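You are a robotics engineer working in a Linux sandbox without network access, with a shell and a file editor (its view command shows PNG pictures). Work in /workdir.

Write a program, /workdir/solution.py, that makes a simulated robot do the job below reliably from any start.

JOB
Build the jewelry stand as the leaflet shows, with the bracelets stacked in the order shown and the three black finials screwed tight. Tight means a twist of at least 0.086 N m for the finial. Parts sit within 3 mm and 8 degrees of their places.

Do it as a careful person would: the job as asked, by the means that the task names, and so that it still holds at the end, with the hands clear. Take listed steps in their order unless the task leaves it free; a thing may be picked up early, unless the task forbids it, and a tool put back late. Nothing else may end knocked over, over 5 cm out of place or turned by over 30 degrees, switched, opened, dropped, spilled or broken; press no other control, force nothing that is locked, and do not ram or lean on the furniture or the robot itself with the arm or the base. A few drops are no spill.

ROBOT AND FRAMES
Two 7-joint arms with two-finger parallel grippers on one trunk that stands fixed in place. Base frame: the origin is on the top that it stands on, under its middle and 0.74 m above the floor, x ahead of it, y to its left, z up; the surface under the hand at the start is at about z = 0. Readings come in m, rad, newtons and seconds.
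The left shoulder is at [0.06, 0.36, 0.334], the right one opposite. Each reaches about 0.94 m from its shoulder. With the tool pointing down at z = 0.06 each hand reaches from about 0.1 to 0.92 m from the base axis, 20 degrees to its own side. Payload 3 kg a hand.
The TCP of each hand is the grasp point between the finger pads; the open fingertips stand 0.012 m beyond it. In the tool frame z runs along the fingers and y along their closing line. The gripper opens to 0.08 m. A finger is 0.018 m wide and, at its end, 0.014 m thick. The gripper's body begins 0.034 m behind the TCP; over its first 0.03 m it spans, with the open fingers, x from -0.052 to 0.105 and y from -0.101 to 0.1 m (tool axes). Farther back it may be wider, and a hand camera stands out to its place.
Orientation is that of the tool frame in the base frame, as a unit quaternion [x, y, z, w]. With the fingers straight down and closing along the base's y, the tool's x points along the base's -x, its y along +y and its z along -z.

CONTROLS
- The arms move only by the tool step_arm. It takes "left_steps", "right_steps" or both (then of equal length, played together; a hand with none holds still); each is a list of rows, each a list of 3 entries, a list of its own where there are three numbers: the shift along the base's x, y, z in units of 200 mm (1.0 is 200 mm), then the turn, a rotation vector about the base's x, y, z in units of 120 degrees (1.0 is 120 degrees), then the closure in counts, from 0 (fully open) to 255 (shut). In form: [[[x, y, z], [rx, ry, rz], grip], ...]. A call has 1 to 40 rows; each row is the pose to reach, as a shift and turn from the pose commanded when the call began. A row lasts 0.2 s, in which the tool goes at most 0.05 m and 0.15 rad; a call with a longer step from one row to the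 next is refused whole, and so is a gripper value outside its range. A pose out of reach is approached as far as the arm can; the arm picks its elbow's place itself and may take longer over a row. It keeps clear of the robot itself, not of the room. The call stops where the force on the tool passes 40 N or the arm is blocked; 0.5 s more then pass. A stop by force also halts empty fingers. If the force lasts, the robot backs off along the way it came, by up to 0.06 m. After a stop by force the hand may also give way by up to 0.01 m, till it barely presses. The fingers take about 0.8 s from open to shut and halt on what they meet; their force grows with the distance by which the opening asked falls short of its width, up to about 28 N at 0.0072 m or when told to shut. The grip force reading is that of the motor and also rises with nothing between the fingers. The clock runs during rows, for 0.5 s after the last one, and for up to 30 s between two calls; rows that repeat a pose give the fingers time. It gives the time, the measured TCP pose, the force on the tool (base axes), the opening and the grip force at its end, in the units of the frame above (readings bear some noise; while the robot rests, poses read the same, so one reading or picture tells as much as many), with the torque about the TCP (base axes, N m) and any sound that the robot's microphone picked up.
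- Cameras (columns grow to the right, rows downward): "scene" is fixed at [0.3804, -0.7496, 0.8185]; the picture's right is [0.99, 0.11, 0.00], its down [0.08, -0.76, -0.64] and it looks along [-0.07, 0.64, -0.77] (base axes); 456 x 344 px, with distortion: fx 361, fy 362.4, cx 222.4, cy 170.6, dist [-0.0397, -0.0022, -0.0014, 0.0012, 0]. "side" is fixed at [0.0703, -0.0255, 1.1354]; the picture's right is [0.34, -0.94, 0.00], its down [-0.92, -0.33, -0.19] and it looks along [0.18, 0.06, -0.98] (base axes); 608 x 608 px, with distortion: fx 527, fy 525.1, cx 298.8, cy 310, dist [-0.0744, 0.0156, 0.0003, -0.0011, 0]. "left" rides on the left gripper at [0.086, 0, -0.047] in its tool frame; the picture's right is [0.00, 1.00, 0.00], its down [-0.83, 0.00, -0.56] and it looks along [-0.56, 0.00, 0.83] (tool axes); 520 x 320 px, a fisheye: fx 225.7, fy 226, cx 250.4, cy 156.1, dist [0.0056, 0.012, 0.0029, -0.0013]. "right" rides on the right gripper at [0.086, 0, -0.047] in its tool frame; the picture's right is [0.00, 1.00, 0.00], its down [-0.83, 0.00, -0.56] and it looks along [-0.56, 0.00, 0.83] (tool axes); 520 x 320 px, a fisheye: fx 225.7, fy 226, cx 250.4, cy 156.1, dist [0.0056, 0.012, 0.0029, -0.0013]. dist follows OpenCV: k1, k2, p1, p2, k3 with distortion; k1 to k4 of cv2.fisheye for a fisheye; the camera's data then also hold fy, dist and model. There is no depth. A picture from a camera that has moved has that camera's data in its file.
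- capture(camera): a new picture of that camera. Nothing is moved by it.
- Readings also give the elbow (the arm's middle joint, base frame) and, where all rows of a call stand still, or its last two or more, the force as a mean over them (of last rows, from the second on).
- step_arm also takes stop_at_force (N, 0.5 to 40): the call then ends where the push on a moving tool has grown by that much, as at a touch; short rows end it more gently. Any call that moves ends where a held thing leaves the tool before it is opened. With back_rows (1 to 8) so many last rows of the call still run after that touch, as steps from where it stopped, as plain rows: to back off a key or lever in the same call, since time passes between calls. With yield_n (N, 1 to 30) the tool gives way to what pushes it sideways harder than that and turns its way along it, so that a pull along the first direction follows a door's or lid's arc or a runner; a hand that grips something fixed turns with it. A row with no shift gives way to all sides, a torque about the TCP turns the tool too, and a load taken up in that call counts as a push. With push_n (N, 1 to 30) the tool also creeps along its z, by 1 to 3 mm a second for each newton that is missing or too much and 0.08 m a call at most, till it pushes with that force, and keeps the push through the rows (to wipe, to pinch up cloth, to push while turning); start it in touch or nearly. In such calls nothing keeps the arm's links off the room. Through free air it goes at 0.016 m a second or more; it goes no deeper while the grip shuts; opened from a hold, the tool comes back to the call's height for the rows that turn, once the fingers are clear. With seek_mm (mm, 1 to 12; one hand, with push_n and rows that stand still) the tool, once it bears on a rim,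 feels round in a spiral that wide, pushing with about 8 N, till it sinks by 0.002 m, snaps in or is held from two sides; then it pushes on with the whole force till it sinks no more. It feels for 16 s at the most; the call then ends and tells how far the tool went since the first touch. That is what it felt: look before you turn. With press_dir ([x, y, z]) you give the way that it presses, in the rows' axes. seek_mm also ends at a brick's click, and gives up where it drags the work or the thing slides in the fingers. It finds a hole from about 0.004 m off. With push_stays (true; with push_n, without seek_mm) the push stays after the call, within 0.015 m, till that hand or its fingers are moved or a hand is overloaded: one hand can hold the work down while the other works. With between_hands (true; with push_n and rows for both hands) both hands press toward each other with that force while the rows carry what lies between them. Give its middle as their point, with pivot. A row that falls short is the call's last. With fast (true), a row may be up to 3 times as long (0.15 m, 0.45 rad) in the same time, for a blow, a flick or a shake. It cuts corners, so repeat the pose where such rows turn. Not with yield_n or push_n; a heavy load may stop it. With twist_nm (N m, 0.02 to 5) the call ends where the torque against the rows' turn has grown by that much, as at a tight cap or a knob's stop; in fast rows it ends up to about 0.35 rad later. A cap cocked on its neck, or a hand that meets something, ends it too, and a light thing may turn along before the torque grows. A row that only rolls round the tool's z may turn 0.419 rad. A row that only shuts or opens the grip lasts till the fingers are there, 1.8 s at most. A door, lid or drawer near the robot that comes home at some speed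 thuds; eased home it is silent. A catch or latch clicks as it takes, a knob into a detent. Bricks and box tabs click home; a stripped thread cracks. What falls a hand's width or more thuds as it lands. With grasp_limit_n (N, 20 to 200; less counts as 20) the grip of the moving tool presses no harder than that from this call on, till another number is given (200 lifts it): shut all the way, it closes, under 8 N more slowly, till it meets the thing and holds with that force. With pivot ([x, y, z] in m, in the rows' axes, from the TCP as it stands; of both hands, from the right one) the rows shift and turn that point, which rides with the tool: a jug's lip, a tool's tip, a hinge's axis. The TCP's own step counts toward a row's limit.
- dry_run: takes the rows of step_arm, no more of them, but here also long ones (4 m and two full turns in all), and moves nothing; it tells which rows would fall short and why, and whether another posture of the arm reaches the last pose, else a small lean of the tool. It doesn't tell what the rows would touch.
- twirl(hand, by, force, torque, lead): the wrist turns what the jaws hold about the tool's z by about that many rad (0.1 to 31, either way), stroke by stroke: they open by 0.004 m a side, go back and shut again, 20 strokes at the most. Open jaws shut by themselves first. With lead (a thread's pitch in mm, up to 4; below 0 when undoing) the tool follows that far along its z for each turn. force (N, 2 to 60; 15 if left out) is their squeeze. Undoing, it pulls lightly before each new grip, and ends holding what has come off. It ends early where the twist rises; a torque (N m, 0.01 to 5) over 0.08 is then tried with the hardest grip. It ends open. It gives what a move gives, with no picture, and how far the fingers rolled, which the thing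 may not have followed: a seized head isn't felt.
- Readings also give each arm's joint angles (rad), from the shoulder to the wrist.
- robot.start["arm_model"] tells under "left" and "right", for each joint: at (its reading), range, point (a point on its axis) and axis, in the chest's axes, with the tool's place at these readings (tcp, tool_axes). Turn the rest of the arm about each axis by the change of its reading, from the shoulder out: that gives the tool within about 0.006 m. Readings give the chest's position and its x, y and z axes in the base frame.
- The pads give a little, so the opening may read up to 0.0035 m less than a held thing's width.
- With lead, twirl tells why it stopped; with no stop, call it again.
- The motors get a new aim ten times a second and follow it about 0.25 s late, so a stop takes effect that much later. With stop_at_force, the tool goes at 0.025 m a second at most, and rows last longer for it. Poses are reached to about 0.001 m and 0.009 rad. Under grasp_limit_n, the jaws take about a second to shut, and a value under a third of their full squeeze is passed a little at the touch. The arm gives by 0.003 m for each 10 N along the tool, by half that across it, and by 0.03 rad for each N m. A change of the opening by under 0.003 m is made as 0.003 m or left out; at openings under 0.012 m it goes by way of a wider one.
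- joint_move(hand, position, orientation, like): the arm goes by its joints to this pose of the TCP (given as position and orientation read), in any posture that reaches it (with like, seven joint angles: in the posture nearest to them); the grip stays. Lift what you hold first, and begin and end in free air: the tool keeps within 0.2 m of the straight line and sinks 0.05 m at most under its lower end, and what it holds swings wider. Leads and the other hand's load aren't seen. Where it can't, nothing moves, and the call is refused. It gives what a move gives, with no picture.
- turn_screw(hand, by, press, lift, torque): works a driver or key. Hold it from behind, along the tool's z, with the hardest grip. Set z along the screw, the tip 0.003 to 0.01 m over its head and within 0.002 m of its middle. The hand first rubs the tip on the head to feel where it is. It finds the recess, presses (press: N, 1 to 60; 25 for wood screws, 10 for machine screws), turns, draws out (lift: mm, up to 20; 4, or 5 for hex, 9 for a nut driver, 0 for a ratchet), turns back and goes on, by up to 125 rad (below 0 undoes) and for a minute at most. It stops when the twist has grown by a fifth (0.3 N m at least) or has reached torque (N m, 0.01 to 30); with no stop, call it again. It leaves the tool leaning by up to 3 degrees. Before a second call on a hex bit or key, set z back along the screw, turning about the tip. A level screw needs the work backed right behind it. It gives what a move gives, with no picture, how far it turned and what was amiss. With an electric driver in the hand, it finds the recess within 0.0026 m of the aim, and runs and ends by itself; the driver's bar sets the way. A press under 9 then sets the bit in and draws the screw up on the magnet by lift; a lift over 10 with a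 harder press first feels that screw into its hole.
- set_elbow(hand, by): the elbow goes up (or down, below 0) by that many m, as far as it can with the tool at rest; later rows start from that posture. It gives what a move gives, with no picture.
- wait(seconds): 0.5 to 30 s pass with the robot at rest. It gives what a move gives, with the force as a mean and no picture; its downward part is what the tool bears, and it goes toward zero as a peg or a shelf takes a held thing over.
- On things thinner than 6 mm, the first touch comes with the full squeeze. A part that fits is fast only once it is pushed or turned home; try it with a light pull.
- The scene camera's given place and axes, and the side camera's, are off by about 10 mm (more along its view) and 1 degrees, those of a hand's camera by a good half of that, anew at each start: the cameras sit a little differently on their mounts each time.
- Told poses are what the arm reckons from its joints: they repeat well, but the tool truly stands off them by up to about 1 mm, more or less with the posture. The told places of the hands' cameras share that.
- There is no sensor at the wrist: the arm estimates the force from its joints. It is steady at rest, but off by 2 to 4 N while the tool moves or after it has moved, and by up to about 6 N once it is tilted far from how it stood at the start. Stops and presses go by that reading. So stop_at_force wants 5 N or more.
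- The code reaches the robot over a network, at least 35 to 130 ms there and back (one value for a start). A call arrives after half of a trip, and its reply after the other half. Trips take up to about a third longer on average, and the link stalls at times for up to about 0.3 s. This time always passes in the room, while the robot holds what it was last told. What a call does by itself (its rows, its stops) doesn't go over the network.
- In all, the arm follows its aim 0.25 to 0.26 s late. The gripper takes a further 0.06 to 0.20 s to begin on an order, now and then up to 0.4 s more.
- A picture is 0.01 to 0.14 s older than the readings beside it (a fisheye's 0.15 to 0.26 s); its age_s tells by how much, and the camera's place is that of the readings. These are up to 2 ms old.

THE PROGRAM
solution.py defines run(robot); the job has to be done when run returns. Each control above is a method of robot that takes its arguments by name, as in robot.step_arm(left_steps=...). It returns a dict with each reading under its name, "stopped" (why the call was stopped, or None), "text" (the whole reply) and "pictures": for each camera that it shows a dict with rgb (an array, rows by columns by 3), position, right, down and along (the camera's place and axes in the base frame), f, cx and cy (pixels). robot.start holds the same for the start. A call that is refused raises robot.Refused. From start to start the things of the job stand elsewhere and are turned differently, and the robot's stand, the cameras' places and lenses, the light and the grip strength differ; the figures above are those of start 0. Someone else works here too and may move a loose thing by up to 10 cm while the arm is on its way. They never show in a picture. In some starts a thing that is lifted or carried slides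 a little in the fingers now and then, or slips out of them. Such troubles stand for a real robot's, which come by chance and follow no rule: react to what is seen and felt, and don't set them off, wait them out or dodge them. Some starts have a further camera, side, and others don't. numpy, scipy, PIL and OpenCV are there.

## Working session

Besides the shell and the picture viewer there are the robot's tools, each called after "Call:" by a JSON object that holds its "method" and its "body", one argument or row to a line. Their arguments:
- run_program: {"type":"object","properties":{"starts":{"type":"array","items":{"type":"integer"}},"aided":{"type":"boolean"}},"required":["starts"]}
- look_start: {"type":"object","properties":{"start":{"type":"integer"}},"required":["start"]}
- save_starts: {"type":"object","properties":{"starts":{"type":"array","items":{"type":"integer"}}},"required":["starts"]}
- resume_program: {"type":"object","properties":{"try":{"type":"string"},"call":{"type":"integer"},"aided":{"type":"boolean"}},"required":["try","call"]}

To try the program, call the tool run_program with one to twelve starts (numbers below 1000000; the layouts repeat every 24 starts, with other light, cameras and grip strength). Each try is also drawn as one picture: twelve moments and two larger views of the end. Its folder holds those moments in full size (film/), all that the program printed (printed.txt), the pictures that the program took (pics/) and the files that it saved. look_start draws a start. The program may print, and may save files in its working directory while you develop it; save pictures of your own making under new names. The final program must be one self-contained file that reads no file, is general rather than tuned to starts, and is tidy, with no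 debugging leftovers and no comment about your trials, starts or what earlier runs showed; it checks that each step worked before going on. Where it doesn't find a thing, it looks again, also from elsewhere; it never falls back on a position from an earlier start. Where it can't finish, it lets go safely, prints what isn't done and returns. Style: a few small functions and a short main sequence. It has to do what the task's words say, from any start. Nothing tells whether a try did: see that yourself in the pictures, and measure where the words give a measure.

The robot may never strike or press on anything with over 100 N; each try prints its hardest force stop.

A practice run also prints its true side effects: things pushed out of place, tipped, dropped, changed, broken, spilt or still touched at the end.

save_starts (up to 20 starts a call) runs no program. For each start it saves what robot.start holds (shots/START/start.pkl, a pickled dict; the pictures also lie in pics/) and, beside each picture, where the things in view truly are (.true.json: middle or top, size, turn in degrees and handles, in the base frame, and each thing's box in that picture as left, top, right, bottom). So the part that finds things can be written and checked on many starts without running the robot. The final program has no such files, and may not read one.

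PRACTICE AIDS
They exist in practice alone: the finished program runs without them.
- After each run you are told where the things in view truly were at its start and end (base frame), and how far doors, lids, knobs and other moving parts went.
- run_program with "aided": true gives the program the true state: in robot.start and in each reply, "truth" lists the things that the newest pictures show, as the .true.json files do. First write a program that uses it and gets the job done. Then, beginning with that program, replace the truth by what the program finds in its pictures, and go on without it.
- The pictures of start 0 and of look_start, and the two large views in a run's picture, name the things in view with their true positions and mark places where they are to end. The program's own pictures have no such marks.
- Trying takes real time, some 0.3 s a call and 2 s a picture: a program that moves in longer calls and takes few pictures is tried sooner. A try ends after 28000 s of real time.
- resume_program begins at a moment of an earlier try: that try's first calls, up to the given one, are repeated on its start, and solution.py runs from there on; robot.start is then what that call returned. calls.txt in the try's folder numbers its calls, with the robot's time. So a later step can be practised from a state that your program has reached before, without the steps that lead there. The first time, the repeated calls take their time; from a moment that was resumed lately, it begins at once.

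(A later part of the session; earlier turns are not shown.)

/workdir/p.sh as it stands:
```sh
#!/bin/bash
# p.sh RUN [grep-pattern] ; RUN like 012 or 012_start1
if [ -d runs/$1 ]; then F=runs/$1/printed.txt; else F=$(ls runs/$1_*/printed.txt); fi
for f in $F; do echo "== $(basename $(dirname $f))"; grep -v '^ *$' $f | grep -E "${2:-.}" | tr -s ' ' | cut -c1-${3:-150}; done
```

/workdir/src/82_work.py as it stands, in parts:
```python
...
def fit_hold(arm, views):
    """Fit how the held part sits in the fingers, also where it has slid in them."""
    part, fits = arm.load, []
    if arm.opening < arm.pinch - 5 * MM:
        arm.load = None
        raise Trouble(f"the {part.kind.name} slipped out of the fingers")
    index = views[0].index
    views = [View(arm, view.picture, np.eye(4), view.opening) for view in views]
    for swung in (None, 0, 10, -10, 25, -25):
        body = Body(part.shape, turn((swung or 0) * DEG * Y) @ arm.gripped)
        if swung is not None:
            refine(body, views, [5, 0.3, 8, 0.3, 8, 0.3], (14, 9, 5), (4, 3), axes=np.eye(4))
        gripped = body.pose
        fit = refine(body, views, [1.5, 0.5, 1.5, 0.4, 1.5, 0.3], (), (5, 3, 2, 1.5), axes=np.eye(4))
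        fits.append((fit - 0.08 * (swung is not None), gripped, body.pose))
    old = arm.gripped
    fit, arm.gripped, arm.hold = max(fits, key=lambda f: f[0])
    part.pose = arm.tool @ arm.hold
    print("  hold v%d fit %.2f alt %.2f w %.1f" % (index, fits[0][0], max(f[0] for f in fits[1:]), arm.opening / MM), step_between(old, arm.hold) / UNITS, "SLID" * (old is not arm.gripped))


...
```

Call:
{"method": "run_program", "body": {
  "starts": [0,3,5,6,9,11],
  "aided": true
}}

```text
start 0: the program ran to its end; ended at 745 s after 437 calls; force stops 0; side effects: none; picture: runs/019_start0/film.png
truly, at the start (base frame, m): marble base middle [0.346, -0.05, 0.026], turned -90.0 degrees; bracelet column middle [0.404, -0.26, 0.042], turned -34.0 degrees; resin bracelet middle [0.218, -0.394, 0.014], turned 129.0 degrees; resin bracelet middle [0.198, -0.276, 0.012], turned 176.0 degrees; resin bracelet middle [0.479, -0.406, 0.014], turned -68.0 degrees; ring cone middle [0.399, 0.16, 0.035], turned -177.0 degrees; ring cone middle [0.447, -0.054, 0.035], turned 84.0 degrees; earring cup middle [0.464, -0.125, 0.015], turned -90.0 degrees; tall brass post middle [0.441, 0.205, 0.111], turned -90.0 degrees; necklace bar middle [0.306, 0.36, 0.01], turned 42.0 degrees; medium brass post middle [0.441, 0.26, 0.091], turned -90.0 degrees; necklace bar middle [0.384, 0.299, 0.015], turned -84.0 degrees; short brass post middle [0.441, 0.15, 0.071], turned -90.0 degrees; necklace bar middle [0.197, -0.013, 0.013], turned 62.0 degrees; finial middle [0.213, 0.393, 0.012], turned 94.0 degrees; finial middle [0.209, 0.218, 0.016], turned -105.0 degrees
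truly, at the end (base frame, m): marble base middle [0.346, -0.05, 0.026], turned -90.0 degrees; bracelet column middle [0.32, 0.038, 0.06], turned -64.0 degrees; resin bracelet middle [0.358, -0.299, 0.014], turned 101.0 degrees; resin bracelet middle [0.198, -0.276, 0.012], turned 176.0 degrees; resin bracelet middle [0.479, -0.406, 0.014], turned -68.0 degrees; ring cone middle [0.314, -0.086, 0.053], turned -69.0 degrees; ring cone middle [0.314, -0.038, 0.053], turned 143.0 degrees; earring cup middle [0.318, -0.148, 0.027], turned -28.0 degrees; tall brass post middle [0.441, 0.205, 0.111], turned -90.0 degrees; necklace bar middle [0.306, 0.36, 0.01], turned 42.0 degrees; medium brass post middle [0.441, 0.26, 0.091], turned -90.0 degrees; necklace bar middle [0.384, 0.299, 0.015], turned -83.0 degrees; short brass post middle [0.441, 0.15, 0.071], turned -90.0 degrees; necklace bar middle [0.197, -0.013, 0.013], turned 62.0 degrees; finial middle [0.213, 0.393, 0.012], turned 94.0 degrees; finial middle [0.209, 0.218, 0.016], turned -105.0 degrees

start 3: the program ran to its end; ended at 3489 s after 2051 calls; force stops 0; side effects: none; picture: runs/019_start3/film.png
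truly, at the start (base frame, m): marble base middle [0.3, 0.041, 0.026], turned -76.0 degrees; bracelet column middle [0.394, -0.161, 0.042], turned 121.0 degrees; resin bracelet middle [0.182, -0.235, 0.011], turned -59.0 degrees; resin bracelet middle [0.286, -0.165, 0.014], turned -90.0 degrees; resin bracelet middle [0.337, -0.376, 0.012], turned -96.0 degrees; ring cone middle [0.473, 0.143, 0.035], turned -136.0 degrees; ring cone middle [0.46, 0.064, 0.035], turned -112.0 degrees; earring cup middle [0.464, -0.025, 0.015], turned -90.0 degrees; tall brass post middle [0.441, 0.305, 0.111], turned -90.0 degrees; necklace bar middle [0.328, 0.486, 0.013], turned -64.0 degrees; medium brass post middle [0.441, 0.36, 0.091], turned -90.0 degrees; necklace bar middle [0.339, 0.294, 0.023], turned 134.0 degrees; short brass post middle [0.441, 0.25, 0.071], turned -90.0 degrees; necklace bar middle [0.199, 0.263, 0.009], turned -86.0 degrees; finial middle [0.409, 0.437, 0.018], turned 40.0 degrees; finial middle [0.461, 0.442, 0.018], turned -85.0 degrees
truly, at the end (base frame, m): marble base middle [0.301, 0.042, 0.026], turned -76.0 degrees; bracelet column middle [0.254, 0.121, 0.06], turned -101.0 degrees; resin bracelet middle [0.255, 0.12, 0.032], turned -121.0 degrees; resin bracelet middle [0.258, 0.121, 0.048], turned -33.0 degrees; resin bracelet middle [0.255, 0.12, 0.064], turned 176.0 degrees; ring cone middle [0.278, -0.001, 0.053], turned 179.0 degrees; ring cone middle [0.267, 0.046, 0.053], turned 156.0 degrees; earring cup middle [0.298, -0.06, 0.027], turned 26.0 degrees; tall brass post middle [0.325, 0.141, 0.128], turned 14.0 degrees; necklace bar middle [0.387, -0.082, 0.063], turned -101.0 degrees; medium brass post middle [0.347, 0.053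, 0.108], turned 14.0 degrees; necklace bar middle [0.347, 0.053, 0.183], turned 112.0 degrees; short brass post middle [0.37, -0.031, 0.053], turned -162.0 degrees; necklace bar middle [0.326, 0.141, 0.223], turned -76.0 degrees; finial middle [0.39, -0.093, 0.065], turned -154.0 degrees; finial middle [0.345, -0.047, 0.036], turned 74.0 degrees

start 5: the program ran to its end; ended at 1578 s after 859 calls; force stops 0; side effects: none; picture: runs/019_start5/film.png
truly, at the start (base frame, m): marble base middle [0.346, -0.05, 0.026], turned -90.0 degrees; bracelet column middle [0.467, -0.212, 0.042], turned 108.0 degrees; resin bracelet middle [0.225, -0.391, 0.014], turned -36.0 degrees; resin bracelet middle [0.224, -0.259, 0.014], turned -53.0 degrees; resin bracelet middle [0.354, -0.347, 0.014], turned -90.0 degrees; ring cone middle [0.454, -0.04, 0.035], turned -145.0 degrees; ring cone middle [0.308, -0.224, 0.035], turned 98.0 degrees; earring cup middle [0.464, -0.125, 0.015], turned -90.0 degrees; tall brass post middle [0.441, 0.205, 0.111], turned -90.0 degrees; necklace bar middle [0.226, 0.231, 0.019], turned -160.0 degrees; medium brass post middle [0.441, 0.26, 0.091], turned -90.0 degrees; necklace bar middle [0.196, 0.114, 0.012], turned -73.0 degrees; short brass post middle [0.441, 0.15, 0.071], turned -90.0 degrees; necklace bar middle [0.245, 0.322, 0.015], turned -125.0 degrees; finial middle [0.328, 0.363, 0.012], turned -161.0 degrees; finial middle [0.401, 0.207, 0.018], turned 66.0 degrees
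truly, at the end (base frame, m): marble base middle [0.346, -0.05, 0.026], turned -90.0 degrees; bracelet column middle [0.32, 0.038, 0.06], turned 122.0 degrees; resin bracelet middle [0.321, 0.039, 0.032], turned -65.0 degrees; resin bracelet middle [0.321, 0.036, 0.048], turned 169.0 degrees; resin bracelet middle [0.321, 0.038, 0.064], turned -43.0 degrees; ring cone middle [0.314, -0.038, 0.053], turned -127.0 degrees; ring cone middle [0.314, -0.086, 0.053], turned -96.0 degrees; earring cup middle [0.318, -0.148, 0.027], turned -45.0 degrees; tall brass post middle [0.394, 0.04, 0.129], turned -93.0 degrees; necklace bar middle [0.394, -0.05, 0.183], turned 85.0 degrees; medium brass post middle [0.394, -0.05, 0.109], turned 177.0 degrees; necklace bar middle [0.394, -0.14, 0.143], turned -98.0 degrees; short brass post middle [0.394, -0.14, 0.089], turned 177.0 degrees; necklace bar middle [0.394, 0.04, 0.223], turned 82.0 degrees; finial middle [0.394, -0.14, 0.155], turned 117.0 degrees; finial middle [0.394, -0.05, 0.196], turned -31.0 degrees

start 6: the program ran to its end; ended at 755 s after 464 calls; force stops 0; side effects: none; picture: runs/019_start6/film.png
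truly, at the start (base frame, m): marble base middle [0.252, 0.108, 0.026], turned 90.0 degrees; bracelet column middle [0.407, -0.121, 0.042], turned 178.0 degrees; resin bracelet middle [0.236, -0.23, 0.014], turned -90.0 degrees; resin bracelet middle [0.11, -0.215, 0.008], turned -92.0 degrees; resin bracelet middle [0.332, -0.221, 0.014], turned -173.0 degrees; ring cone middle [0.43, 0.252, 0.035], turned 11.0 degrees; ring cone middle [0.302, -0.11, 0.035], turned 166.0 degrees; earring cup middle [0.389, -0.001, 0.015], turned -123.0 degrees; tall brass post middle [0.391, 0.355, 0.111], turned -90.0 degrees; necklace bar middle [0.301, 0.551, 0.009], turned -178.0 degrees; medium brass post middle [0.391, 0.41, 0.091], turned -90.0 degrees; necklace bar middle [0.297, 0.362, 0.021], turned 31.0 degrees; short brass post middle [0.391, 0.3, 0.071], turned -90.0 degrees; necklace bar middle [0.461, 0.463, 0.009], turned -98.0 degrees; finial middle [0.193, 0.55, 0.012], turned 11.0 degrees; finial middle [0.379, 0.472, 0.018], turned -80.0 degrees
truly, at the end (base frame, m): marble base middle [0.252, 0.108, 0.026], turned 90.0 degrees; bracelet column middle [0.278, 0.02, 0.06], turned 61.0 degrees; resin bracelet middle [0.277, 0.019, 0.032], turned -13.0 degrees; resin bracelet middle [0.256, -0.127, 0.014], turned 71.0 degrees; resin bracelet middle [0.332, -0.221, 0.014], turned -173.0 degrees; ring cone middle [0.285, 0.144, 0.053], turned -171.0 degrees; ring cone middle [0.284, 0.096, 0.053], turned -163.0 degrees; earring cup middle [0.281, 0.207, 0.027], turned 175.0 degrees; tall brass post middle [0.391, 0.355, 0.111], turned -90.0 degrees; necklace bar middle [0.301, 0.551, 0.009], turned -178.0 degrees; medium brass post middle [0.391, 0.41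, 0.091], turned -90.0 degrees; necklace bar middle [0.297, 0.362, 0.021], turned 31.0 degrees; short brass post middle [0.391, 0.3, 0.071], turned -90.0 degrees; necklace bar middle [0.461, 0.463, 0.009], turned -98.0 degrees; finial middle [0.193, 0.55, 0.012], turned 11.0 degrees; finial middle [0.379, 0.472, 0.018], turned -80.0 degrees

start 9: the program ran to its end; ended at 1870 s after 1039 calls; force stops 0; side effects: none; picture: runs/019_start9/film.png
truly, at the start (base frame, m): marble base middle [0.346, -0.05, 0.026], turned -90.0 degrees; bracelet column middle [0.466, -0.196, 0.042], turned -87.0 degrees; resin bracelet middle [0.199, -0.402, 0.012], turned 161.0 degrees; resin bracelet middle [0.264, -0.269, 0.014], turned 33.0 degrees; resin bracelet middle [0.401, -0.343, 0.014], turned -54.0 degrees; ring cone middle [0.452, 0.051, 0.035], turned 140.0 degrees; ring cone middle [0.399, 0.144, 0.035], turned 165.0 degrees; earring cup middle [0.46, -0.08, 0.015], turned -2.0 degrees; tall brass post middle [0.441, 0.205, 0.111], turned -90.0 degrees; necklace bar middle [0.222, 0.163, 0.015], turned -46.0 degrees; medium brass post middle [0.441, 0.26, 0.091], turned -90.0 degrees; necklace bar middle [0.48, 0.327, 0.015], turned 39.0 degrees; short brass post middle [0.441, 0.15, 0.071], turned -90.0 degrees; necklace bar middle [0.226, 0.045, 0.015], turned 79.0 degrees; finial middle [0.226, 0.388, 0.012], turned -73.0 degrees; finial middle [0.295, 0.247, 0.018], turned 78.0 degrees
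truly, at the end (base frame, m): marble base middle [0.346, -0.05, 0.026], turned -90.0 degrees; bracelet column middle [0.32, 0.038, 0.06], turned 6.0 degrees; resin bracelet middle [0.321, 0.039, 0.032], turned 132.0 degrees; resin bracelet middle [0.32, 0.037, 0.048], turned -61.0 degrees; resin bracelet middle [0.32, 0.039, 0.064], turned 7.0 degrees; ring cone middle [0.315, -0.038, 0.053], turned -146.0 degrees; ring cone middle [0.315, -0.086, 0.053], turned -89.0 degrees; earring cup middle [0.319, -0.147, 0.027], turned 56.0 degrees; tall brass post middle [0.394, 0.04, 0.129], turned 88.0 degrees; necklace bar middle [0.394, -0.05, 0.183], turned -91.0 degrees; medium brass post middle [0.394, -0.05, 0.109], turned 179.0 degrees; necklace bar middle [0.394, -0.14, 0.143], turned 85.0 degrees; short brass post middle [0.394, -0.14, 0.089], turned 89.0 degrees; necklace bar middle [0.394, 0.04, 0.223], turned 88.0 degrees; finial middle [0.394, -0.05, 0.195], turned -122.0 degrees; finial middle [0.394, 0.04, 0.235], turned -89.0 degrees

start 11: the program ran to its end; ended at 657 s after 425 calls; force stops 0; side effects: none; picture: runs/019_start11/film.png
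truly, at the start (base frame, m): marble base middle [0.346, -0.1, 0.026], turned -90.0 degrees; bracelet column middle [0.441, -0.288, 0.042], turned 105.0 degrees; resin bracelet middle [0.286, -0.43, 0.014], turned -90.0 degrees; resin bracelet middle [0.257, -0.322, 0.014], turned 44.0 degrees; resin bracelet middle [0.46, -0.401, 0.014], turned 151.0 degrees; ring cone middle [0.467, 0.039, 0.035], turned -55.0 degrees; ring cone middle [0.462, -0.215, 0.035], turned 113.0 degrees; earring cup middle [0.467, -0.142, 0.015], turned -93.0 degrees; tall brass post middle [0.441, 0.155, 0.111], turned -90.0 degrees; necklace bar middle [0.237, 0.03, 0.015], turned 105.0 degrees; medium brass post middle [0.441, 0.21, 0.091], turned -90.0 degrees; necklace bar middle [0.334, 0.153, 0.023], turned -90.0 degrees; short brass post middle [0.441, 0.1, 0.071], turned -90.0 degrees; necklace bar middle [0.226, 0.208, 0.017], turned -40.0 degrees; finial middle [0.364, 0.256, 0.018], turned 115.0 degrees; finial middle [0.38, 0.132, 0.018], turned 151.0 degrees
truly, at the end (base frame, m): marble base middle [0.346, -0.1, 0.026], turned -90.0 degrees; bracelet column middle [0.32, -0.012, 0.06], turned 50.0 degrees; resin bracelet middle [0.357, -0.451, 0.014], turned 120.0 degrees; resin bracelet middle [0.257, -0.322, 0.014], turned 44.0 degrees; resin bracelet middle [0.46, -0.401, 0.014], turned 151.0 degrees; ring cone middle [0.314, -0.136, 0.053], turned 36.0 degrees; ring cone middle [0.314, -0.088, 0.053], turned 116.0 degrees; earring cup middle [0.319, -0.198, 0.027], turned -67.0 degrees; tall brass post middle [0.441, 0.155, 0.111], turned -90.0 degrees; necklace bar middle [0.237, 0.03, 0.015], turned 106.0 degrees; medium brass post middle [0.441, 0.21,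 0.091], turned -90.0 degrees; necklace bar middle [0.334, 0.153, 0.023], turned -89.0 degrees; short brass post middle [0.441, 0.1, 0.071], turned -90.0 degrees; necklace bar middle [0.226, 0.208, 0.017], turned -40.0 degrees; finial middle [0.364, 0.256, 0.018], turned 115.0 degrees; finial middle [0.38, 0.132, 0.018], turned 151.0 degrees
```

```bash
cd /workdir; ./p.sh 019 'Trying|##|!!|SLID|Trouble:|Error|DONE|real' 170 | uniq -c | sed 's/^ *1 //' | head -120
```

```text
== 019_start0
 hold v21 fit 0.90 alt 0.83 w 26.6 [-0.49 -0.69 -0.94 0.05 -0.11 0. ] SLID
 hold v22 fit 0.84 alt 0.77 w 26.6 [-0.75 -0.77 -0.83 0.06 -0.2 0. ] SLID
 hold v29 fit 0.64 alt 0.60 w 26.6 [-0.25 0.49 -1.28 -0.08 0.03 0.03] SLID
 !! joint_move was refused: it found no way there; nothing moved left [ 1.8 0.45 -0.77 2.88 0.74 -0.28 0.57] [ 0.6 -0.5 0. 2.3 0. 1.34 0.57]
 hold v30 fit 0.80 alt 0.72 w 26.6 [-0.74 0.82 -0.99 -0.11 -0.09 0.03] SLID
 hold v37 fit 0.89 alt 0.66 w 53.3 [ 0.11 -0.97 -0.63 0.23 -0.2 -0.01] SLID
 hold v38 fit 0.84 alt 0.77 w 53.3 [ 0.12 -0.95 -0.77 0.2 -0.18 -0. ] SLID
 hold v45 fit 0.88 alt 0.80 w 52.9 [ 0.35 0.25 -1.22 0.1 0.02 -0. ] SLID
 hold v46 fit 0.83 alt 0.74 w 52.9 [ 0.34 0.24 -1.2 0.11 0.04 -0. ] SLID
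 hold v53 fit 0.64 alt 0.57 w 75.9 [ 1.06 -0.13 -1.31 -0.01 -0.41 -0.02] SLID
 hold v54 fit 0.62 alt 0.55 w 75.9 [ 1.3 -0.05 -1.41 -0.05 -0.1 -0.02] SLID
 hold v58 fit 0.81 alt 0.73 w 75.1 [ 0.76 -0.72 -1.53 0.17 0.03 -0.02] SLID
 hold v59 fit 0.85 alt 0.77 w 75.1 [ 0.79 -0.74 -1.5 0.26 0.05 -0.03] SLID
 hold v63 fit 0.84 alt 0.76 w 75.5 [ 1.4 -0.09 -1.76 -0.13 0.09 -0.01] SLID
 hold v64 fit 0.86 alt 0.78 w 75.5 [ 1.35 -0.12 -1.74 -0.14 0.02 -0.01] SLID
 hold v68 fit 0.80 alt 0.72 w 75.5 [ 0.09 -0.16 -1.74 0.12 -0.3 -0.02] SLID
 hold v69 fit 0.84 alt 0.76 w 75.5 [ 0.08 -0.15 -1.71 0.14 -0.3 -0.02] SLID
 hold v73 fit 0.81 alt 0.74 w 76.2 [ 0.56 -0.5 -1.52 0.28 0. -0.04] SLID
 hold v74 fit 0.83 alt 0.76 w 76.2 [ 0.58 -0.49 -1.5 0.38 0.03 -0.05] SLID
 hold v78 fit 0.80 alt 0.72 w 76.2 [ 1.65 -0.31 -1.56 -0.03 0.05 -0.01] SLID
 hold v79 fit 0.83 alt 0.75 w 76.2 [ 1.6 -0.32 -1.51 -0.06 -0.07 -0.01] SLID
 hold v83 fit 0.81 alt 0.73 w 76.2 [ 0.21 -0.67 -1.5 0.18 -0.09 -0.03] SLID
 hold v84 fit 0.84 alt 0.76 w 76.2 [ 0.26 -0.66 -1.52 0.18 -0.03 -0.02] SLID
 hold v88 fit 0.81 alt 0.74 w 76.2 [ 1.71 -0.5 -1.82 0.17 0.14 0.02] SLID
 hold v89 fit 0.85 alt 0.77 w 76.2 [ 1.65 -0.55 -1.78 0.14 0.03 0.02] SLID
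 hold v93 fit 0.85 alt 0.77 w 75.5 [-0.16 -0.13 -1.59 0.26 0.01 -0.02] SLID
 hold v94 fit 0.84 alt 0.76 w 75.5 [ 0.01 -0.18 -1.63 0.25 0.07 -0.03] SLID
 hold v98 fit 0.81 alt 0.73 w 75.1 [ 0.04 0.31 -1.56 0.22 0.05 -0.03] SLID
 hold v99 fit 0.85 alt 0.77 w 75.1 [ 0.08 0.34 -1.52 0.27 0.14 -0.04] SLID
 hold v103 fit 0.81 alt 0.73 w 75.1 [ 1.66 -0.37 -1.91 -0.19 0.17 -0.03] SLID
 hold v104 fit 0.85 alt 0.78 w 74.7 [ 1.6 -0.4 -1.85 -0.22 0.06 -0.03] SLID
<run_path>.Trouble: the red bracelet could not be fitted
real 898 s cpu 136 s views 105
== 019_start11
 hold v21 fit 0.82 alt 0.81 w 26.7 [ 0.61 0.03 -0.82 -0.16 0.34 0. ] SLID
 hold v22 fit 0.82 alt 0.76 w 26.6 [ 0.52 0.05 -0.67 -0.19 0.29 0. ] SLID
 hold v29 fit 0.93 alt 0.85 w 26.8 [ 0.13 0.06 -0.7 0.06 -0.07 0. ] SLID
 hold v30 fit 0.88 alt 0.80 w 26.8 [-0.04 -0.01 -0.6 0.1 -0.13 0. ] SLID
 hold v37 fit 0.92 alt 0.83 w 53.1 [ 0.18 -0.29 -0.53 -0.01 0.03 0. ] SLID
 hold v38 fit 0.85 alt 0.79 w 53.1 [ 0.39 -0.2 -0.67 -0.07 0.34 0. ] SLID
 hold v45 fit 0.89 alt 0.57 w 53.2 [ 0.78 -0.46 -1.15 0.02 -0.3 -0. ] SLID
 hold v46 fit 0.84 alt 0.77 w 53.2 [ 0.86 -0.5 -1.17 0.01 -0.22 -0. ] SLID
 hold v53 fit 0.75 alt 0.68 w 75.7 [ 1.6 -0.39 -1.66 -0.12 -0.47 -0.03] SLID
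 hold v54 fit 0.77 alt 0.71 w 75.7 [ 1.45 -0.2 -1.6 0.01 -0.45 -0.01] SLID
 hold v58 fit 0.79 alt 0.72 w 76.0 [ 1.69 -0.01 -1.34 -0.04 -0.13 -0.01] SLID
 hold v59 fit 0.84 alt 0.76 w 76.0 [ 1.7 -0. -1.35 -0. -0.1 -0. ] SLID
 hold v63 fit 0.81 alt 0.74 w 74.8 [ 1.79 -0.34 -1.8 -0.04 -0.22 -0.01] SLID
 hold v64 fit 0.80 alt 0.73 w 74.8 [ 1.71 -0.33 -1.73 0.06 -0.28 0. ] SLID
 hold v68 fit 0.82 alt 0.74 w 75.0 [ 1.62 0.01 -1.84 -0.04 -0.22 -0. ] SLID
 hold v69 fit 0.81 alt 0.73 w 74.8 [ 1.62 0.02 -1.87 0.02 -0.14 0.01] SLID
 hold v73 fit 0.83 alt 0.75 w 75.0 [ 2.15 0.06 -1.82 0.1 -0.26 0.02] SLID
 hold v74 fit 0.82 alt 0.75 w 75.0 [ 2.1 0.11 -1.84 0.15 -0.21 0.02] SLID
 hold v78 fit 0.82 alt 0.75 w 75.0 [ 2.19 0.08 -1.75 0.07 -0.28 0.01] SLID
 hold v79 fit 0.81 alt 0.73 w 75.0 [ 2.17 0.11 -1.77 0.12 -0.18 0.02] SLID
 hold v83 fit 0.82 alt 0.75 w 75.1 [ 1.88 -0.14 -1.66 -0.03 -0.35 -0.01] SLID
 hold v84 fit 0.81 alt 0.73 w 75.1 [ 1.78 -0.1 -1.62 -0.01 -0.39 -0. ] SLID
 hold v88 fit 0.85 alt 0.78 w 75.9 [ 1.41 0.28 -1.78 0.16 0.11 -0.02] SLID
 hold v89 fit 0.82 alt 0.75 w 75.9 [ 1.39 0.37 -1.81 0.14 0.06 -0.02] SLID
 hold v93 fit 0.81 alt 0.74 w 76.0 [ 1.33 -0.38 -1.83 -0.1 -0.47 -0.01] SLID
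 hold v94 fit 0.82 alt 0.74 w 76.0 [ 1.23 -0.21 -1.85 0.06 -0.21 0.01] SLID
 hold v98 fit 0.79 alt 0.72 w 75.7 [ 1.66 -0.25 -1.79 -0.07 -0.23 -0.02] SLID
 hold v99 fit 0.83 alt 0.75 w 75.7 [ 1.47 -0.21 -1.68 0.02 -0.2 0. ] SLID
 hold v103 fit 0.82 alt 0.74 w 75.6 [ 1.82 -0.15 -1.87 0.12 -0.23 0.01] SLID
 hold v104 fit 0.79 alt 0.72 w 75.6 [ 1.69 -0.11 -1.83 0.14 -0.2 0.02] SLID
<run_path>.Trouble: the red bracelet could not be fitted
real 815 s cpu 126 s views 105
== 019_start3
 hold v21 fit 0.77 alt 0.74 w 26.6 [ 0.59 0.23 -1.35 -0.18 0.16 0. ] SLID
 hold v22 fit 0.87 alt 0.80 w 26.6 [ 0.66 0.33 -1.31 -0.42 0.34 0.01] SLID
 hold v29 fit 0.93 alt 0.86 w 26.6 [ 0.03 -0.15 -1.01 0.16 -0.11 0. ] SLID
 hold v30 fit 0.92 alt 0.85 w 26.6 [ 0.06 -0.19 -1.03 0.19 -0.2 0. ] SLID
 hold v37 fit 0.74 alt 0.79 w 53.8 [ 0.21 -0.89 -2.31 0.23 0.39 -0.05] SLID
 hold v38 fit 0.89 alt 0.81 w 53.8 [ 0.1 -0.32 -0.17 0.09 0.09 0. ] SLID
 hold v45 fit 0.85 alt 0.79 w 52.9 [ 1.18 0.49 -2.4 -0.1 -0.09 0. ] SLID
 hold v46 fit 0.91 alt 0.83 w 52.9 [ 1.26 0.46 -2.43 -0.11 -0.04 0. ] SLID
 ## right step_arm t283 v50 right joints allow a turn about the tool's z of: [4.712, -2.793] | stopped in row 4 (right hand): the held thing left the tool; the commanded 
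Trying again: the cup slipped out of the fingers.
 hold v60 fit 0.78 alt 0.71 w 52.9 [-0.21 0.17 -2.5 0.04 0.02 0. ] SLID
 hold v61 fit 0.90 alt 0.82 w 52.9 [-0.24 0.17 -2.44 -0.01 0.03 0. ] SLID
 hold v65 fit 0.85 alt 0.78 w 53.1 [ 0.19 -0.27 -2.52 0.14 0.03 0. ] SLID
 hold v66 fit 0.69 alt 0.85 w 53.1 [ 0.29 -0.33 -2.62 0.18 0.06 0.02] SLID
 hold v70 fit 0.86 alt 0.78 w 52.6 [ 0.91 0.12 -2.41 0.14 -0.04 -0. ] SLID
 hold v71 fit 0.85 alt 0.77 w 52.6 [ 0.85 0.11 -2.39 0.19 -0.05 -0. ] SLID
 hold v78 fit 0.69 alt 0.62 w 75.1 [ 0.21 0.57 0.12 -0.23 -3.84 -0.03] SLID
 hold v79 fit 0.78 alt 0.70 w 75.1 [ 0.09 0.62 0.23 -0.3 -4.11 -0.03] SLID
 hold v86 fit 0.83 alt 0.76 w 76.0 [ 0.77 0.4 -3.35 -0.26 -0.18 0.03] SLID
 ## right joint_move t522 v87 stopped (right hand): the held thing left the tool; the commanded pose is now the measured one
Trying again: the yellow bracelet slipped out of the fingers.
 hold v97 fit 0.84 alt 0.77 w 74.9 [ 1.66 -0.2 -2.66 -0.03 -0.18 -0.01] SLID
 hold v98 fit 0.88 alt 0.80 w 74.9 [ 1.7 -0.18 -2.7 -0.03 -0.11 -0.01] SLID
 hold v102 fit 0.90 alt 0.82 w 76.0 [ 1.2 -0.51 -2.66 0.06 -0.17 0.01] SLID
 hold v103 fit 0.90 alt 0.82 w 76.0 [ 1.29 -0.51 -2.72 0.11 -0.18 0.01] SLID
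 hold v107 fit 0.89 alt 0.82 w 75.8 [ 0.38 0.26 -2.85 0.04 -0.04 -0.01] SLID
 hold v108 fit 0.89 alt 0.82 w 75.8 [ 0.42 0.29 -2.87 0.03 -0.03 -0.01] SLID
 hold v112 fit 0.84 alt 0.77 w 76.0 [ 1.82 0.26 -2.97 -0.04 0.03 -0. ] SLID
 hold v113 fit 0.85 alt 0.78 w 76.0 [ 1.76 0.24 -2.89 -0.05 -0.17 -0. ] SLID
 hold v117 fit 0.85 alt 0.77 w 75.8 [ 1.87 0.45 -2.73 -0.02 -0.14 -0.01] SLID
 hold v118 fit 0.88 alt 0.81 w 75.8 [ 1.85 0.45 -2.73 -0.02 -0.16 -0.01] SLID
 hold v122 fit 0.85 alt 0.78 w 75.6 [ 1.39 0. -2.95 0.14 -0.22 0. ] SLID
 hold v123 fit 0.60 alt 0.78 w 75.6 [ 1.6 -0.06 -3.09 0.06 -0.14 0. ] SLID
 hold v130 fit 0.39 alt 0.31 w 74.9 [ 0.64 -0.21 -0.68 0.14 -0.2 -0.01] SLID
 hold v131 fit 0.41 alt 0.36 w 74.9 [ 0.62 0.21 -0.78 0.16 -0.18 -0.01] SLID
 hold v139 fit 0.42 alt 0.35 w 74.9 [ 0.8 0.27 -0.78 0.28 0.12 -0.03] SLID
 hold v152 fit 0.43 alt 0.34 w 74.7 [ 0.93 0.39 -0.78 0.26 0.4 -0.03] SLID
Trying again: the teal bracelet does not go in.
 hold v169 fit 0.40 alt 0.35 w 74.7 [ 1.24 0.43 -0.81 0.38 0.39 -0.04] SLID
 hold v177 fit 0.42 alt 0.38 w 74.7 [ 1.23 0.36 -0.82 0.37 0.57 -0.04] SLID
 hold v190 fit 0.41 alt 0.36 w 74.7 [ 1.25 0.28 -0.74 0.5 0.5 -0.06] SLID
Trying again: the teal bracelet does not go in.
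 hold v207 fit 0.45 alt 0.68 w 74.3 [ 1.99 -0.09 2.1 0.56 0.47 -0.06] SLID
 hold v214 fit 0.48 alt 0.46 w 11.3 [-4.71 0.34 -0.35 0.01 -1.2 0.03] SLID
 hold v215 fit 0.43 alt 0.45 w 11.2 [ 0.81 0.11 17.9 -0.02 0.11 -0.01] SLID
 hold v223 fit 0.76 alt 0.68 w 11.2 [ 5.99 -3.04 0.12 0.92 1.64 -0.04] SLID
 hold v230 fit 0.66 alt 0.63 w 12.1 [ 0.36 -1.03 0.28 0.19 0.6 -0.01] SLID
 hold v231 fit 0.73 alt 0.70 w 12.1 [-1.73 -1.04 -0.01 0.18 -0.25 -0.04] SLID
 hold v238 fit 0.66 alt 0.61 w 12.1 [-0.96 0.16 0.89 0.18 -0.46 -0.01] SLID
 hold v239 fit 0.75 alt 0.69 w 12.1 [-0.15 -0.01 0.64 0.27 0.09 0.01] SLID
 hold v250 fit 0.65 alt 0.59 w 17.6 [-0.69 -0.07 -0.79 -0.16 -0.7 -0.33] SLID
 hold v251 fit 0.69 alt 0.61 w 17.6 [-0.45 -0.08 -1.05 -0.18 -0.62 -0.37] SLID
```

```bash
cd /workdir && sed -i 's/"SLID" \* (old is not arm.gripped)/"SLID" * (fit > fits[0][0])/' src/82_work.py; sed -i 's/"SLID" \* (fit/"SLID" * int(fit/' src/82_work.py; sed -i 's/ SLID//' runs/019_*/printed.txt; for s in 3 5 6 9; do ./p.sh 019_start$s 'Trying|##|!!|Trouble:|Error|DONE|real' 400 | sed -E 's/(left|right) joints allow[^|]*\|//; s/; the commanded pose is now the measured one//' | cut -c1-170 | uniq -c | sed 's/^ *1 //' ; done; ./p.sh 019_start9 'peck|seated|^[a-z]|set down' 130 | sed -E 's/\[[^]]*\] (True|False)/\1/' | head -90
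```

```text
== 019_start3
 ## right step_arm t283 v50  stopped in row 4 (right hand): the held thing left the tool
Trying again: the cup slipped out of the fingers.
 ## right joint_move t522 v87 stopped (right hand): the held thing left the tool
Trying again: the yellow bracelet slipped out of the fingers.
      2 Trying again: the teal bracelet does not go in.
 !! joint_move was refused: it found no way there; nothing moved right [-0. -0.5 0. 2.3 -0. 1.34 -0. ] [ 0.95 0.64 0.38 1.55 -0.27 1. -1.52]
Trying again: the seat of the finial is not where it was.
Trying again: the finial does not go in.
Trying again: the seat of the finial is not where it was.
      3 Trying again: the finial does not come tight.
Trying again: no finial is in sight and within reach.
Trying again: the finial is not where it was.
      2 Trying again: no finial is in sight and within reach.
<run_path>.Trouble: the finial could not be fitted
real 4194 s cpu 281 s views 437
== 019_start5
DONE
real 2308 s cpu 131 s views 184
== 019_start6
<run_path>.Trouble: the yellow bracelet could not be fitted
real 925 s cpu 155 s views 113
== 019_start9
 !! joint_move was refused: it found no way there; nothing moved left [ 1.52 0.28 -0.62 2.88 0.61 -0.24 0.33] [ 0.6 -0.5 0. 2.3 0. 1.34 0.33]
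DONE
real 2695 s cpu 160 s views 210
== 019_start9
calibrated left 0.7752852639755347 [ 85.01 3.91 -48.43] [346.12 -49.93 27.01] 0.028130993296422425
calibrated right 0.7881105781767203 [ 79.99 0.11 -52.04] [346.76 -49.92 26.1 ] 0.1293590407222628
leaflet 0.74 [164.22 -28.92 1.46 -0. 0.37 -0.72]
cone right [452.51 52.02 34.71]
 peck left 0.1 True [ 0.16 -0.31 0.11 0.03 0.13 -0.32]
 seated v25 fit 0.89 [-0.09 -0.04 0.35 -0.26 0.33 -0.11] cone(314,-38,53 y-146 t0)
cone left [399.4 144.41 37.63]
 peck left -0.3 True [-0.18 0.54 -0.27 -0.49 -0.34 0.1 ]
 seated v33 fit 0.78 [-0.02 -0.54 0.15 0.08 -0.1 -0.27] cone(314,-86,53 y-89 t0)
column right [ 469.7 -197.98 36.86]
 peck left 0.9 True [-0.2 -0.09 0.89 -0.18 0.14 -0.27]
 seated v41 fit 0.90 [-0.09 0.02 0.36 -0.11 -0.16 -0.74] column(320,38,60 y6 t0)
cup right [461.28 -79.51 15.57]
 peck left 0.4 True [ 0.21 0.39 0.41 -0.01 -0.01 -0.05]
 seated v49 fit 0.90 [ 0.19 0.28 0.62 0.17 -0.14 -0.03] cup(318,-147,27 y56 t0)
red bracelet right [ 199.4 -402.34 13.3 ]
 set down [ 383.79 -249.68 16.96] lean 7 -0.531669620931572 None
red bracelet right [ 383.79 -249.68 13.15]
 set down [ 382.41 -249.35 15.8 ] lean 0 2.4947156319021953 stopped in row 21 (right hand)
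red bracelet right [ 382.41 -249.35 13.15]
 peck left 0.4 False [ 0.1 0.36 0.41 0.29 0.24 -0.15]
 seated v67 fit 0.73 [ 0.04 0.75 0.32 -0.04 0.12 0.26] bracelet(321,39,32 y132 t0)
yellow bracelet left [ 265.37 -268.21 17.83]
 set down [355.43 301.2 16.67] lean 0 2.9668471187402 stopped in row 20 (left hand):
yellow bracelet left [355.43 301.2 13.15]
 set down [355.65 300.6 16.19] lean 0 3.0109751642664153 stopped in row 21 (left hand):
yellow bracelet left [355.65 300.6 13.15]
 peck left -0.5 False [-0.84 -0.45 -0.48 0.04 0.11 -0.33]
 seated v85 fit 0.70 [-0.49 -0.98 0.4 0.04 0.07 -1. ] bracelet(320,36,48 y-61 t0)
teal bracelet right [ 403.13 -342.71 16.26]
 peck left 2.5 True [-0.2 -0.13 2.52 0. -0.24 -0.19]
 seated v93 fit 0.67 [-0.17 0.63 0.73 0.64 -0.33 0.91] column(320,38,60 y6 t0) bracelet(320,39,64 y7 t0)
tall post left [440.87 205.82 110.15]
 peck left -0.5 True [ 0.67 -0.43 -0.53 0.22 -0.07 -0.31]
 seated v101 fit 0.74 [ 0.38 0.44 -0.29 -0.03 -0.25 -0.57] post(394,40,129 y90 t0)
medium post left [440.67 260.82 90.15]
 peck left -0.9 False [ 0.36 0.04 -0.86 0.32 -0.03 -0.31]
 seated v109 fit 0.58 [ 0.07 -0.17 -0.01 -0.27 0.07 0.32] post(394,-50,109 y-180 t0)
short post left [441.06 150.82 70.15]
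 peck left 21.6 True [-0.39 -0.78 21.55 0. 0. -0.51]
 peck left 21.0 True [ 0.11 0.2 20.96 0.16 0. -0.51]
 peck left -0.5 True [-0.29 -0.15 -0.54 0.16 0. -0.51]
 seated v119 fit 0.79 [ 0.33 -0.03 -0.15 0.24 -0.5 -0.33] post(394,-140,89 y90 t0)
bar left [479.71 328. 16.01]
 peck left 0.9 True [ 0.18 -0.94 0.85 -0.04 -0.11 -0.13]
 seated v129 fit 0.62 [-0.04 0.5 0.2 0.16 0.33 -0.49] bar(394,-140,143 y89 t0)
bar right [221.17 163.44 16.71]
 peck left 0.4 True [ 0.88 0.35 0.41 -0.31 0.29 0.05]
 seated v139 fit 0.67 [ 1.49 -0.45 0.19 -0.12 -0.06 -0.17] bar(394,-50,183 y-91 t0)
bar left [225.91 45.49 15.18]
 set down [354.24 301.65 20.31] lean 26 0.6371662337278476 stopped in row 21 (left hand):
bar left [354.24 301.65 14.15]
 peck left 0.7 True [ 1.33 -0.56 0.75 -0.14 -0.27 0.22]
 seated v156 fit 0.63 [ 0.08 -2.39 0.13 0.18 -0.04 -0.24] bar(394,40,223 y89 t0)
finial left [293.03 396.89 9.21]
 set down [356.59 300.46 18.25] lean 10 1.948477064348683 stopped in row 21 (left hand):
finial left [356.59 300.46 16.65]
 peck left 5.9 True [ 0.21 -1.32 5.87 -0.04 0. 0.23]
 peck left 5.6 True [ 0.01 -0.12 5.57 -0.04 0. 0.23]
 peck left 1.4 True [-0.19 -0.27 1.37 -0.04 0. 0.23]
 seated v175 fit 0.72 [-0.31 -0.04 -0.09 -0.03 0. -0.43] 
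finial left [223.75 390.68 7.96]
 set down [355.36 300.38 18.57] lean 29 -0.8883467628937533 None
finial left [355.36 300.38 16.65]
 peck left 0.6 True [-0.01 -0.2 0.58 -0.12 -0.07 -0.02]
 seated v192 fit 0.88 [-0.34 -0.62 -0.01 0.03 0.01 0.27] finial(394,-50,195 y-122 t0)
finial left [294.53 244.97 16.98]
 set down [356.95 300.44 18.49] lean 8 3.2386721065455273 stopped in row 20 (left hand):
finial left [356.95 300.44 16.65]
 peck left -0.2 True [ 0.44 -0.41 -0.23 0.17 0.23 -0.1 ]
 seated v209 fit 0.77 [-0.34 -0.51 -0.14 -0.02 0.02 -0.1 ] finial(394,40,235 y-89 t0)
real 2695 s cpu 160 s views 210
```

```bash
cd /workdir && ./p.sh 019_start3 . 120 > /tmp/l; awk '/^teal/{f=1} f' /tmp/l | head -12; echo ...; awk '/hold v207/{f=1} f' /tmp/l | grep -v -E 'settle|hover|gripped' | head -75
```

```text
teal bracelet right [ 339.45 -373.86 10.61]
 settle v127 fit 0.71 lean 4.7 off flat 3.5 [ 337.24 -375.68 13.77]
 hover v129 fit 0.32 col 0.71 [ 0.64 0.1 -0.01] pitch -12
 gripped [-0.31 0.09 -0.21 -0.07 -0.31 0.01] [-0.5 -2.1 -0.5] 0.0749 True
 hold v130 fit 0.39 alt 0.31 w 74.9 [ 0.64 -0.21 -0.68 0.14 -0.2 -0.01]
 hold v131 fit 0.41 alt 0.36 w 74.9 [ 0.62 0.21 -0.78 0.16 -0.18 -0.01]
 carrier fit 0.77 [ 0.77 -0.76 -0.08 -0. -0. 0.06]
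 peck left 5.2 [ 0.4 -0.4 2.3] True [-0.15 0.31 5.18 0.06 0.15 -0.31]
 peck left 5.0 [ 0.4 -1.5 1.9] True [-0.61 0.36 4.98 0.2 0.35 -0.13]
 peck left 5.0 [-0.3 -2.3 -0.1] True [-0.21 0.3 4.98 0.18 0.33 0.12]
 peck left 4.7 [ 0.6 -2.9 1.8] True [-0.85 0.49 4.68 0.24 0.23 0.12]
 peck left 4.8 [ 1.4 -2.9 0.1] True [-0.66 0.27 4.78 0.24 0.23 0.12]
...
 hold v207 fit 0.45 alt 0.68 w 74.3 [ 1.99 -0.09 2.1 0.56 0.47 -0.06]
 carrier fit 0.83 [ 1.22 -0.39 -0.01 -0. -0. 0.05]
 peck left 1.5 [ 0.2 -3. 1.7] True [ 0.64 1. 1.49 -0.03 -0.15 -0.33]
 carrier fit 0.83 [ 0.97 -0.41 0.09 -0. -0. 0.06]
 seated v210 fit 0.76 [ 1.38 0.48 0.9 -0.03 -0.41 -0.52] column(254,120,60 y-101 t0) bracelet(256,121,64 y175 t0)
tall post left [439.03 307.7 110.42]
 hold v214 fit 0.48 alt 0.46 w 11.3 [-4.71 0.34 -0.35 0.01 -1.2 0.03]
 hold v215 fit 0.43 alt 0.45 w 11.2 [ 0.81 0.11 17.9 -0.02 0.11 -0.01]
 carrier fit 0.71 [-1.82 -0.91 -1.06 -0. -0. 0.58]
 peck left 21.0 [1.4 0.6 0.7] True [ 0.22 -1.04 21.02 0.15 -0.06 0.02]
 peck left 20.7 [1.8 0.8 2.2] True [ 0.02 -0.14 20.72 0.15 -0.06 0.02]
 peck left 20.9 [2.4 1.1 1.6] True [ 0.31 -0.69 20.92 0.15 -0.06 0.02]
 peck left 20.8 [ 2.4 0.9 -0.2] True [ 0.33 -0.82 20.82 0.15 -0.06 0.02]
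 peck left 20.8 [1.9 1.2 1.4] True [ 0.32 -0.04 20.82 0.15 -0.06 0.02]
 peck left 20.6 [1.1 0.9 2. ] True [ 0.89 -0.59 20.62 0.15 -0.06 0.02]
 hold v223 fit 0.76 alt 0.68 w 11.2 [ 5.99 -3.04 0.12 0.92 1.64 -0.04]
 carrier fit 0.75 [-1.91 -0.61 -0.95 -0. 0. 0.55]
 peck left -1.3 [0.8 2.2 1.1] True [-0.18 0.15 -1.26 0.25 0.11 0.23]
 carrier fit 0.81 [-1.81 -0.63 -0.95 -0. 0. 0.52]
 seated v226 fit 0.75 [ 0.06 0.19 -0.09 -0.34 0.19 1.23] post(325,140,129 y15 t0)
medium post left [438.56 362.7 90.43]
 hold v230 fit 0.66 alt 0.63 w 12.1 [ 0.36 -1.03 0.28 0.19 0.6 -0.01]
 hold v231 fit 0.73 alt 0.70 w 12.1 [-1.73 -1.04 -0.01 0.18 -0.25 -0.04]
 carrier fit 0.76 [-0.15 0.48 -1.45 0. -0. 0.5 ]
 peck left -0.0 [1.4 1.8 0.5] True [-0.03 0.3 -0.02 -0.04 -0.07 0.32]
 carrier fit 0.85 [ 0.28 0.57 -1.54 0. -0. 0.44]
 seated v234 fit 0.77 [ 0.5 -0.3 -0.22 0.2 -0.54 1.44] post(347,53,109 y14 t0)
short post left [439.49 252.71 70.42]
 hold v238 fit 0.66 alt 0.61 w 12.1 [-0.96 0.16 0.89 0.18 -0.46 -0.01]
 hold v239 fit 0.75 alt 0.69 w 12.1 [-0.15 -0.01 0.64 0.27 0.09 0.01]
 carrier fit 0.71 [-0.67 0.33 -1.16 0. -0. 0.56]
 peck left 20.2 [0.5 1.5 0.3] True [ 0.07 0.42 20.19 -0.1 0.24 -0.08]
 peck left 20.7 [1.4 1.6 2.2] True [-0.81 0.19 20.7 -0.12 0.4 -0.08]
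 peck left -0.6 [2. 2.5 2.8] True [-0.13 -0.03 -0.61 -0.1 0.24 -0.08]
 carrier fit 0.79 [-1.17 0.22 -0.91 0. -0. 0.5 ]
 seated v244 fit 0.72 [ 0.77 -0.17 -0.22 0.22 -0.5 0.85] post(368,-34,89 y-166 t0)
bar left [322.75 484.64 14.59]
 hold v250 fit 0.65 alt 0.59 w 17.6 [-0.69 -0.07 -0.79 -0.16 -0.7 -0.33]
 hold v251 fit 0.69 alt 0.61 w 17.6 [-0.45 -0.08 -1.05 -0.18 -0.62 -0.37]
 set down [ 258.46 -224.06 16.05] lean 3 -0.9356319035991427 None
bar left [ 258.46 -224.06 14.4 ]
 hold v257 fit 0.76 alt 0.69 w 17.6 [-0.38 0.39 -0.18 0.04 -0.38 -0.43]
 hold v258 fit 0.77 alt 0.69 w 17.6 [-0.29 0.38 -0.23 -0.01 -0.57 -0.51]
 carrier fit 0.55 [-1.81 0.55 -1.11 -0.25 0.12 -0.09]
 peck left -0.1 [ 0.8 0.9 -0.2] True [ 0.62 -0.49 -0.12 -0.04 -0.27 0.18]
 carrier fit 0.66 [-0.57 0.79 -0.19 -0.27 0.42 -0.08]
 seated v261 fit 0.70 [-1.33 -0.36 -0.3 0.64 0.19 0.38] bar(368,-35,143 y-76 t0)
bar left [335.98 296.75 22.08]
 hold v267 fit 0.62 alt 0.54 w 17.6 [ 0.85 0.15 -1.08 -0.01 -0.4 -0.13]
 hold v268 fit 0.72 alt 0.60 w 17.6 [ 0.84 0.35 -1.01 0.21 -0.07 -0.59]
 carrier fit 0.68 [-0.97 -0.25 -0.94 -0.03 0.08 -0.53]
 peck left -0.4 [1.3 1.2 1.9] True [ 0.19 -0.74 -0.41 0.05 -0.08 -0.07]
 carrier fit 0.72 [-1.18 -0.15 -0.02 0.03 -0.24 -0.07]
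 seated v271 fit 0.69 [ 0.08 0.33 -0.52 0.31 0.26 -0.65] bar(346,52,183 y103 t0)
bar right [196.59 264.39 8.52]
 !! joint_move was refused: it found no way there; nothing moved right [-0. -0.5 0. 2.3 -0. 1.34 -0. ] [ 0.95 0.64 0.38 
 hold v277 fit 0.73 alt 0.65 w 9.4 [-1.01 0. -0.39 0.01 -0.33 -0.03]
 hold v278 fit 0.41 alt 0.50 w 9.4 [ -4.36 -0.43 9.65 0.24 -10.99 -0.76]
 set down [ 360.79 -323.55 5.83] lean 11 1.120427928690198 stopped in row 21 (right hand)
bar right [ 360.79 -323.55 14.4 ]
 hold v284 fit 0.72 alt 0.63 w 17.6 [-0.38 -0.15 -1.6 0.16 -0.18 0.17]
 hold v285 fit 0.64 alt 0.59 w 17.6 [ 1.01 -0.2 -2.28 0.13 0.65 0.17]
 carrier fit 0.58 [ 0.26 -0.25 -0.81 -0.21 -0.47 0.34]
 peck left 10.5 [ 1.1 -1.9 0.7] True [ 0.04 0.32 10.49 -0.3 0.52 0.07]
 peck left 10.3 [ 1.1 -2.9 1.5] True [ 0.74 0.52 10.29 -0.3 0.52 0.07]
 peck left 1.2 [ 1.6 -1.4 3.1] True [ 0.24 0.06 1.19 -0.3 0.52 0.07]
 carrier fit 0.53 [ 1.04 -0.93 -0.12 0.2 0.08 0.36]
 seated v290 fit 0.68 [-0.66 1.54 -0.02 -0.46 0. -0.03] bar(325,141,223 y-75 t0)
finial left [404.1 438.59 17.75]
 hold v296 fit 0.87 alt 0.85 w 22.3 [ 0.93 0.24 -1.28 -0.03 0.19 0. ]
 hold v297 fit 0.91 alt 0.84 w 22.3 [ 1.22 0.28 -1.45 -0.03 0.25 0. ]
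 carrier fit 0.56 [-0.68 -0.77 -0.27 -0.06 0.19 -2.95]
 peck left 4.1 [1.6 1.9 1. ] True [ 0.63 -0.66 4.1 0.16 0.11 0.28]
 peck left 3.8 [2.1 1.7 1.3] True [ 0.23 -0.56 3.8 0.16 0.11 0.28]
 peck left -0.3 [0.9 0.7 1.3] True [ 0.03 -0.51 -0.3 0.16 0.11 0.28]
```

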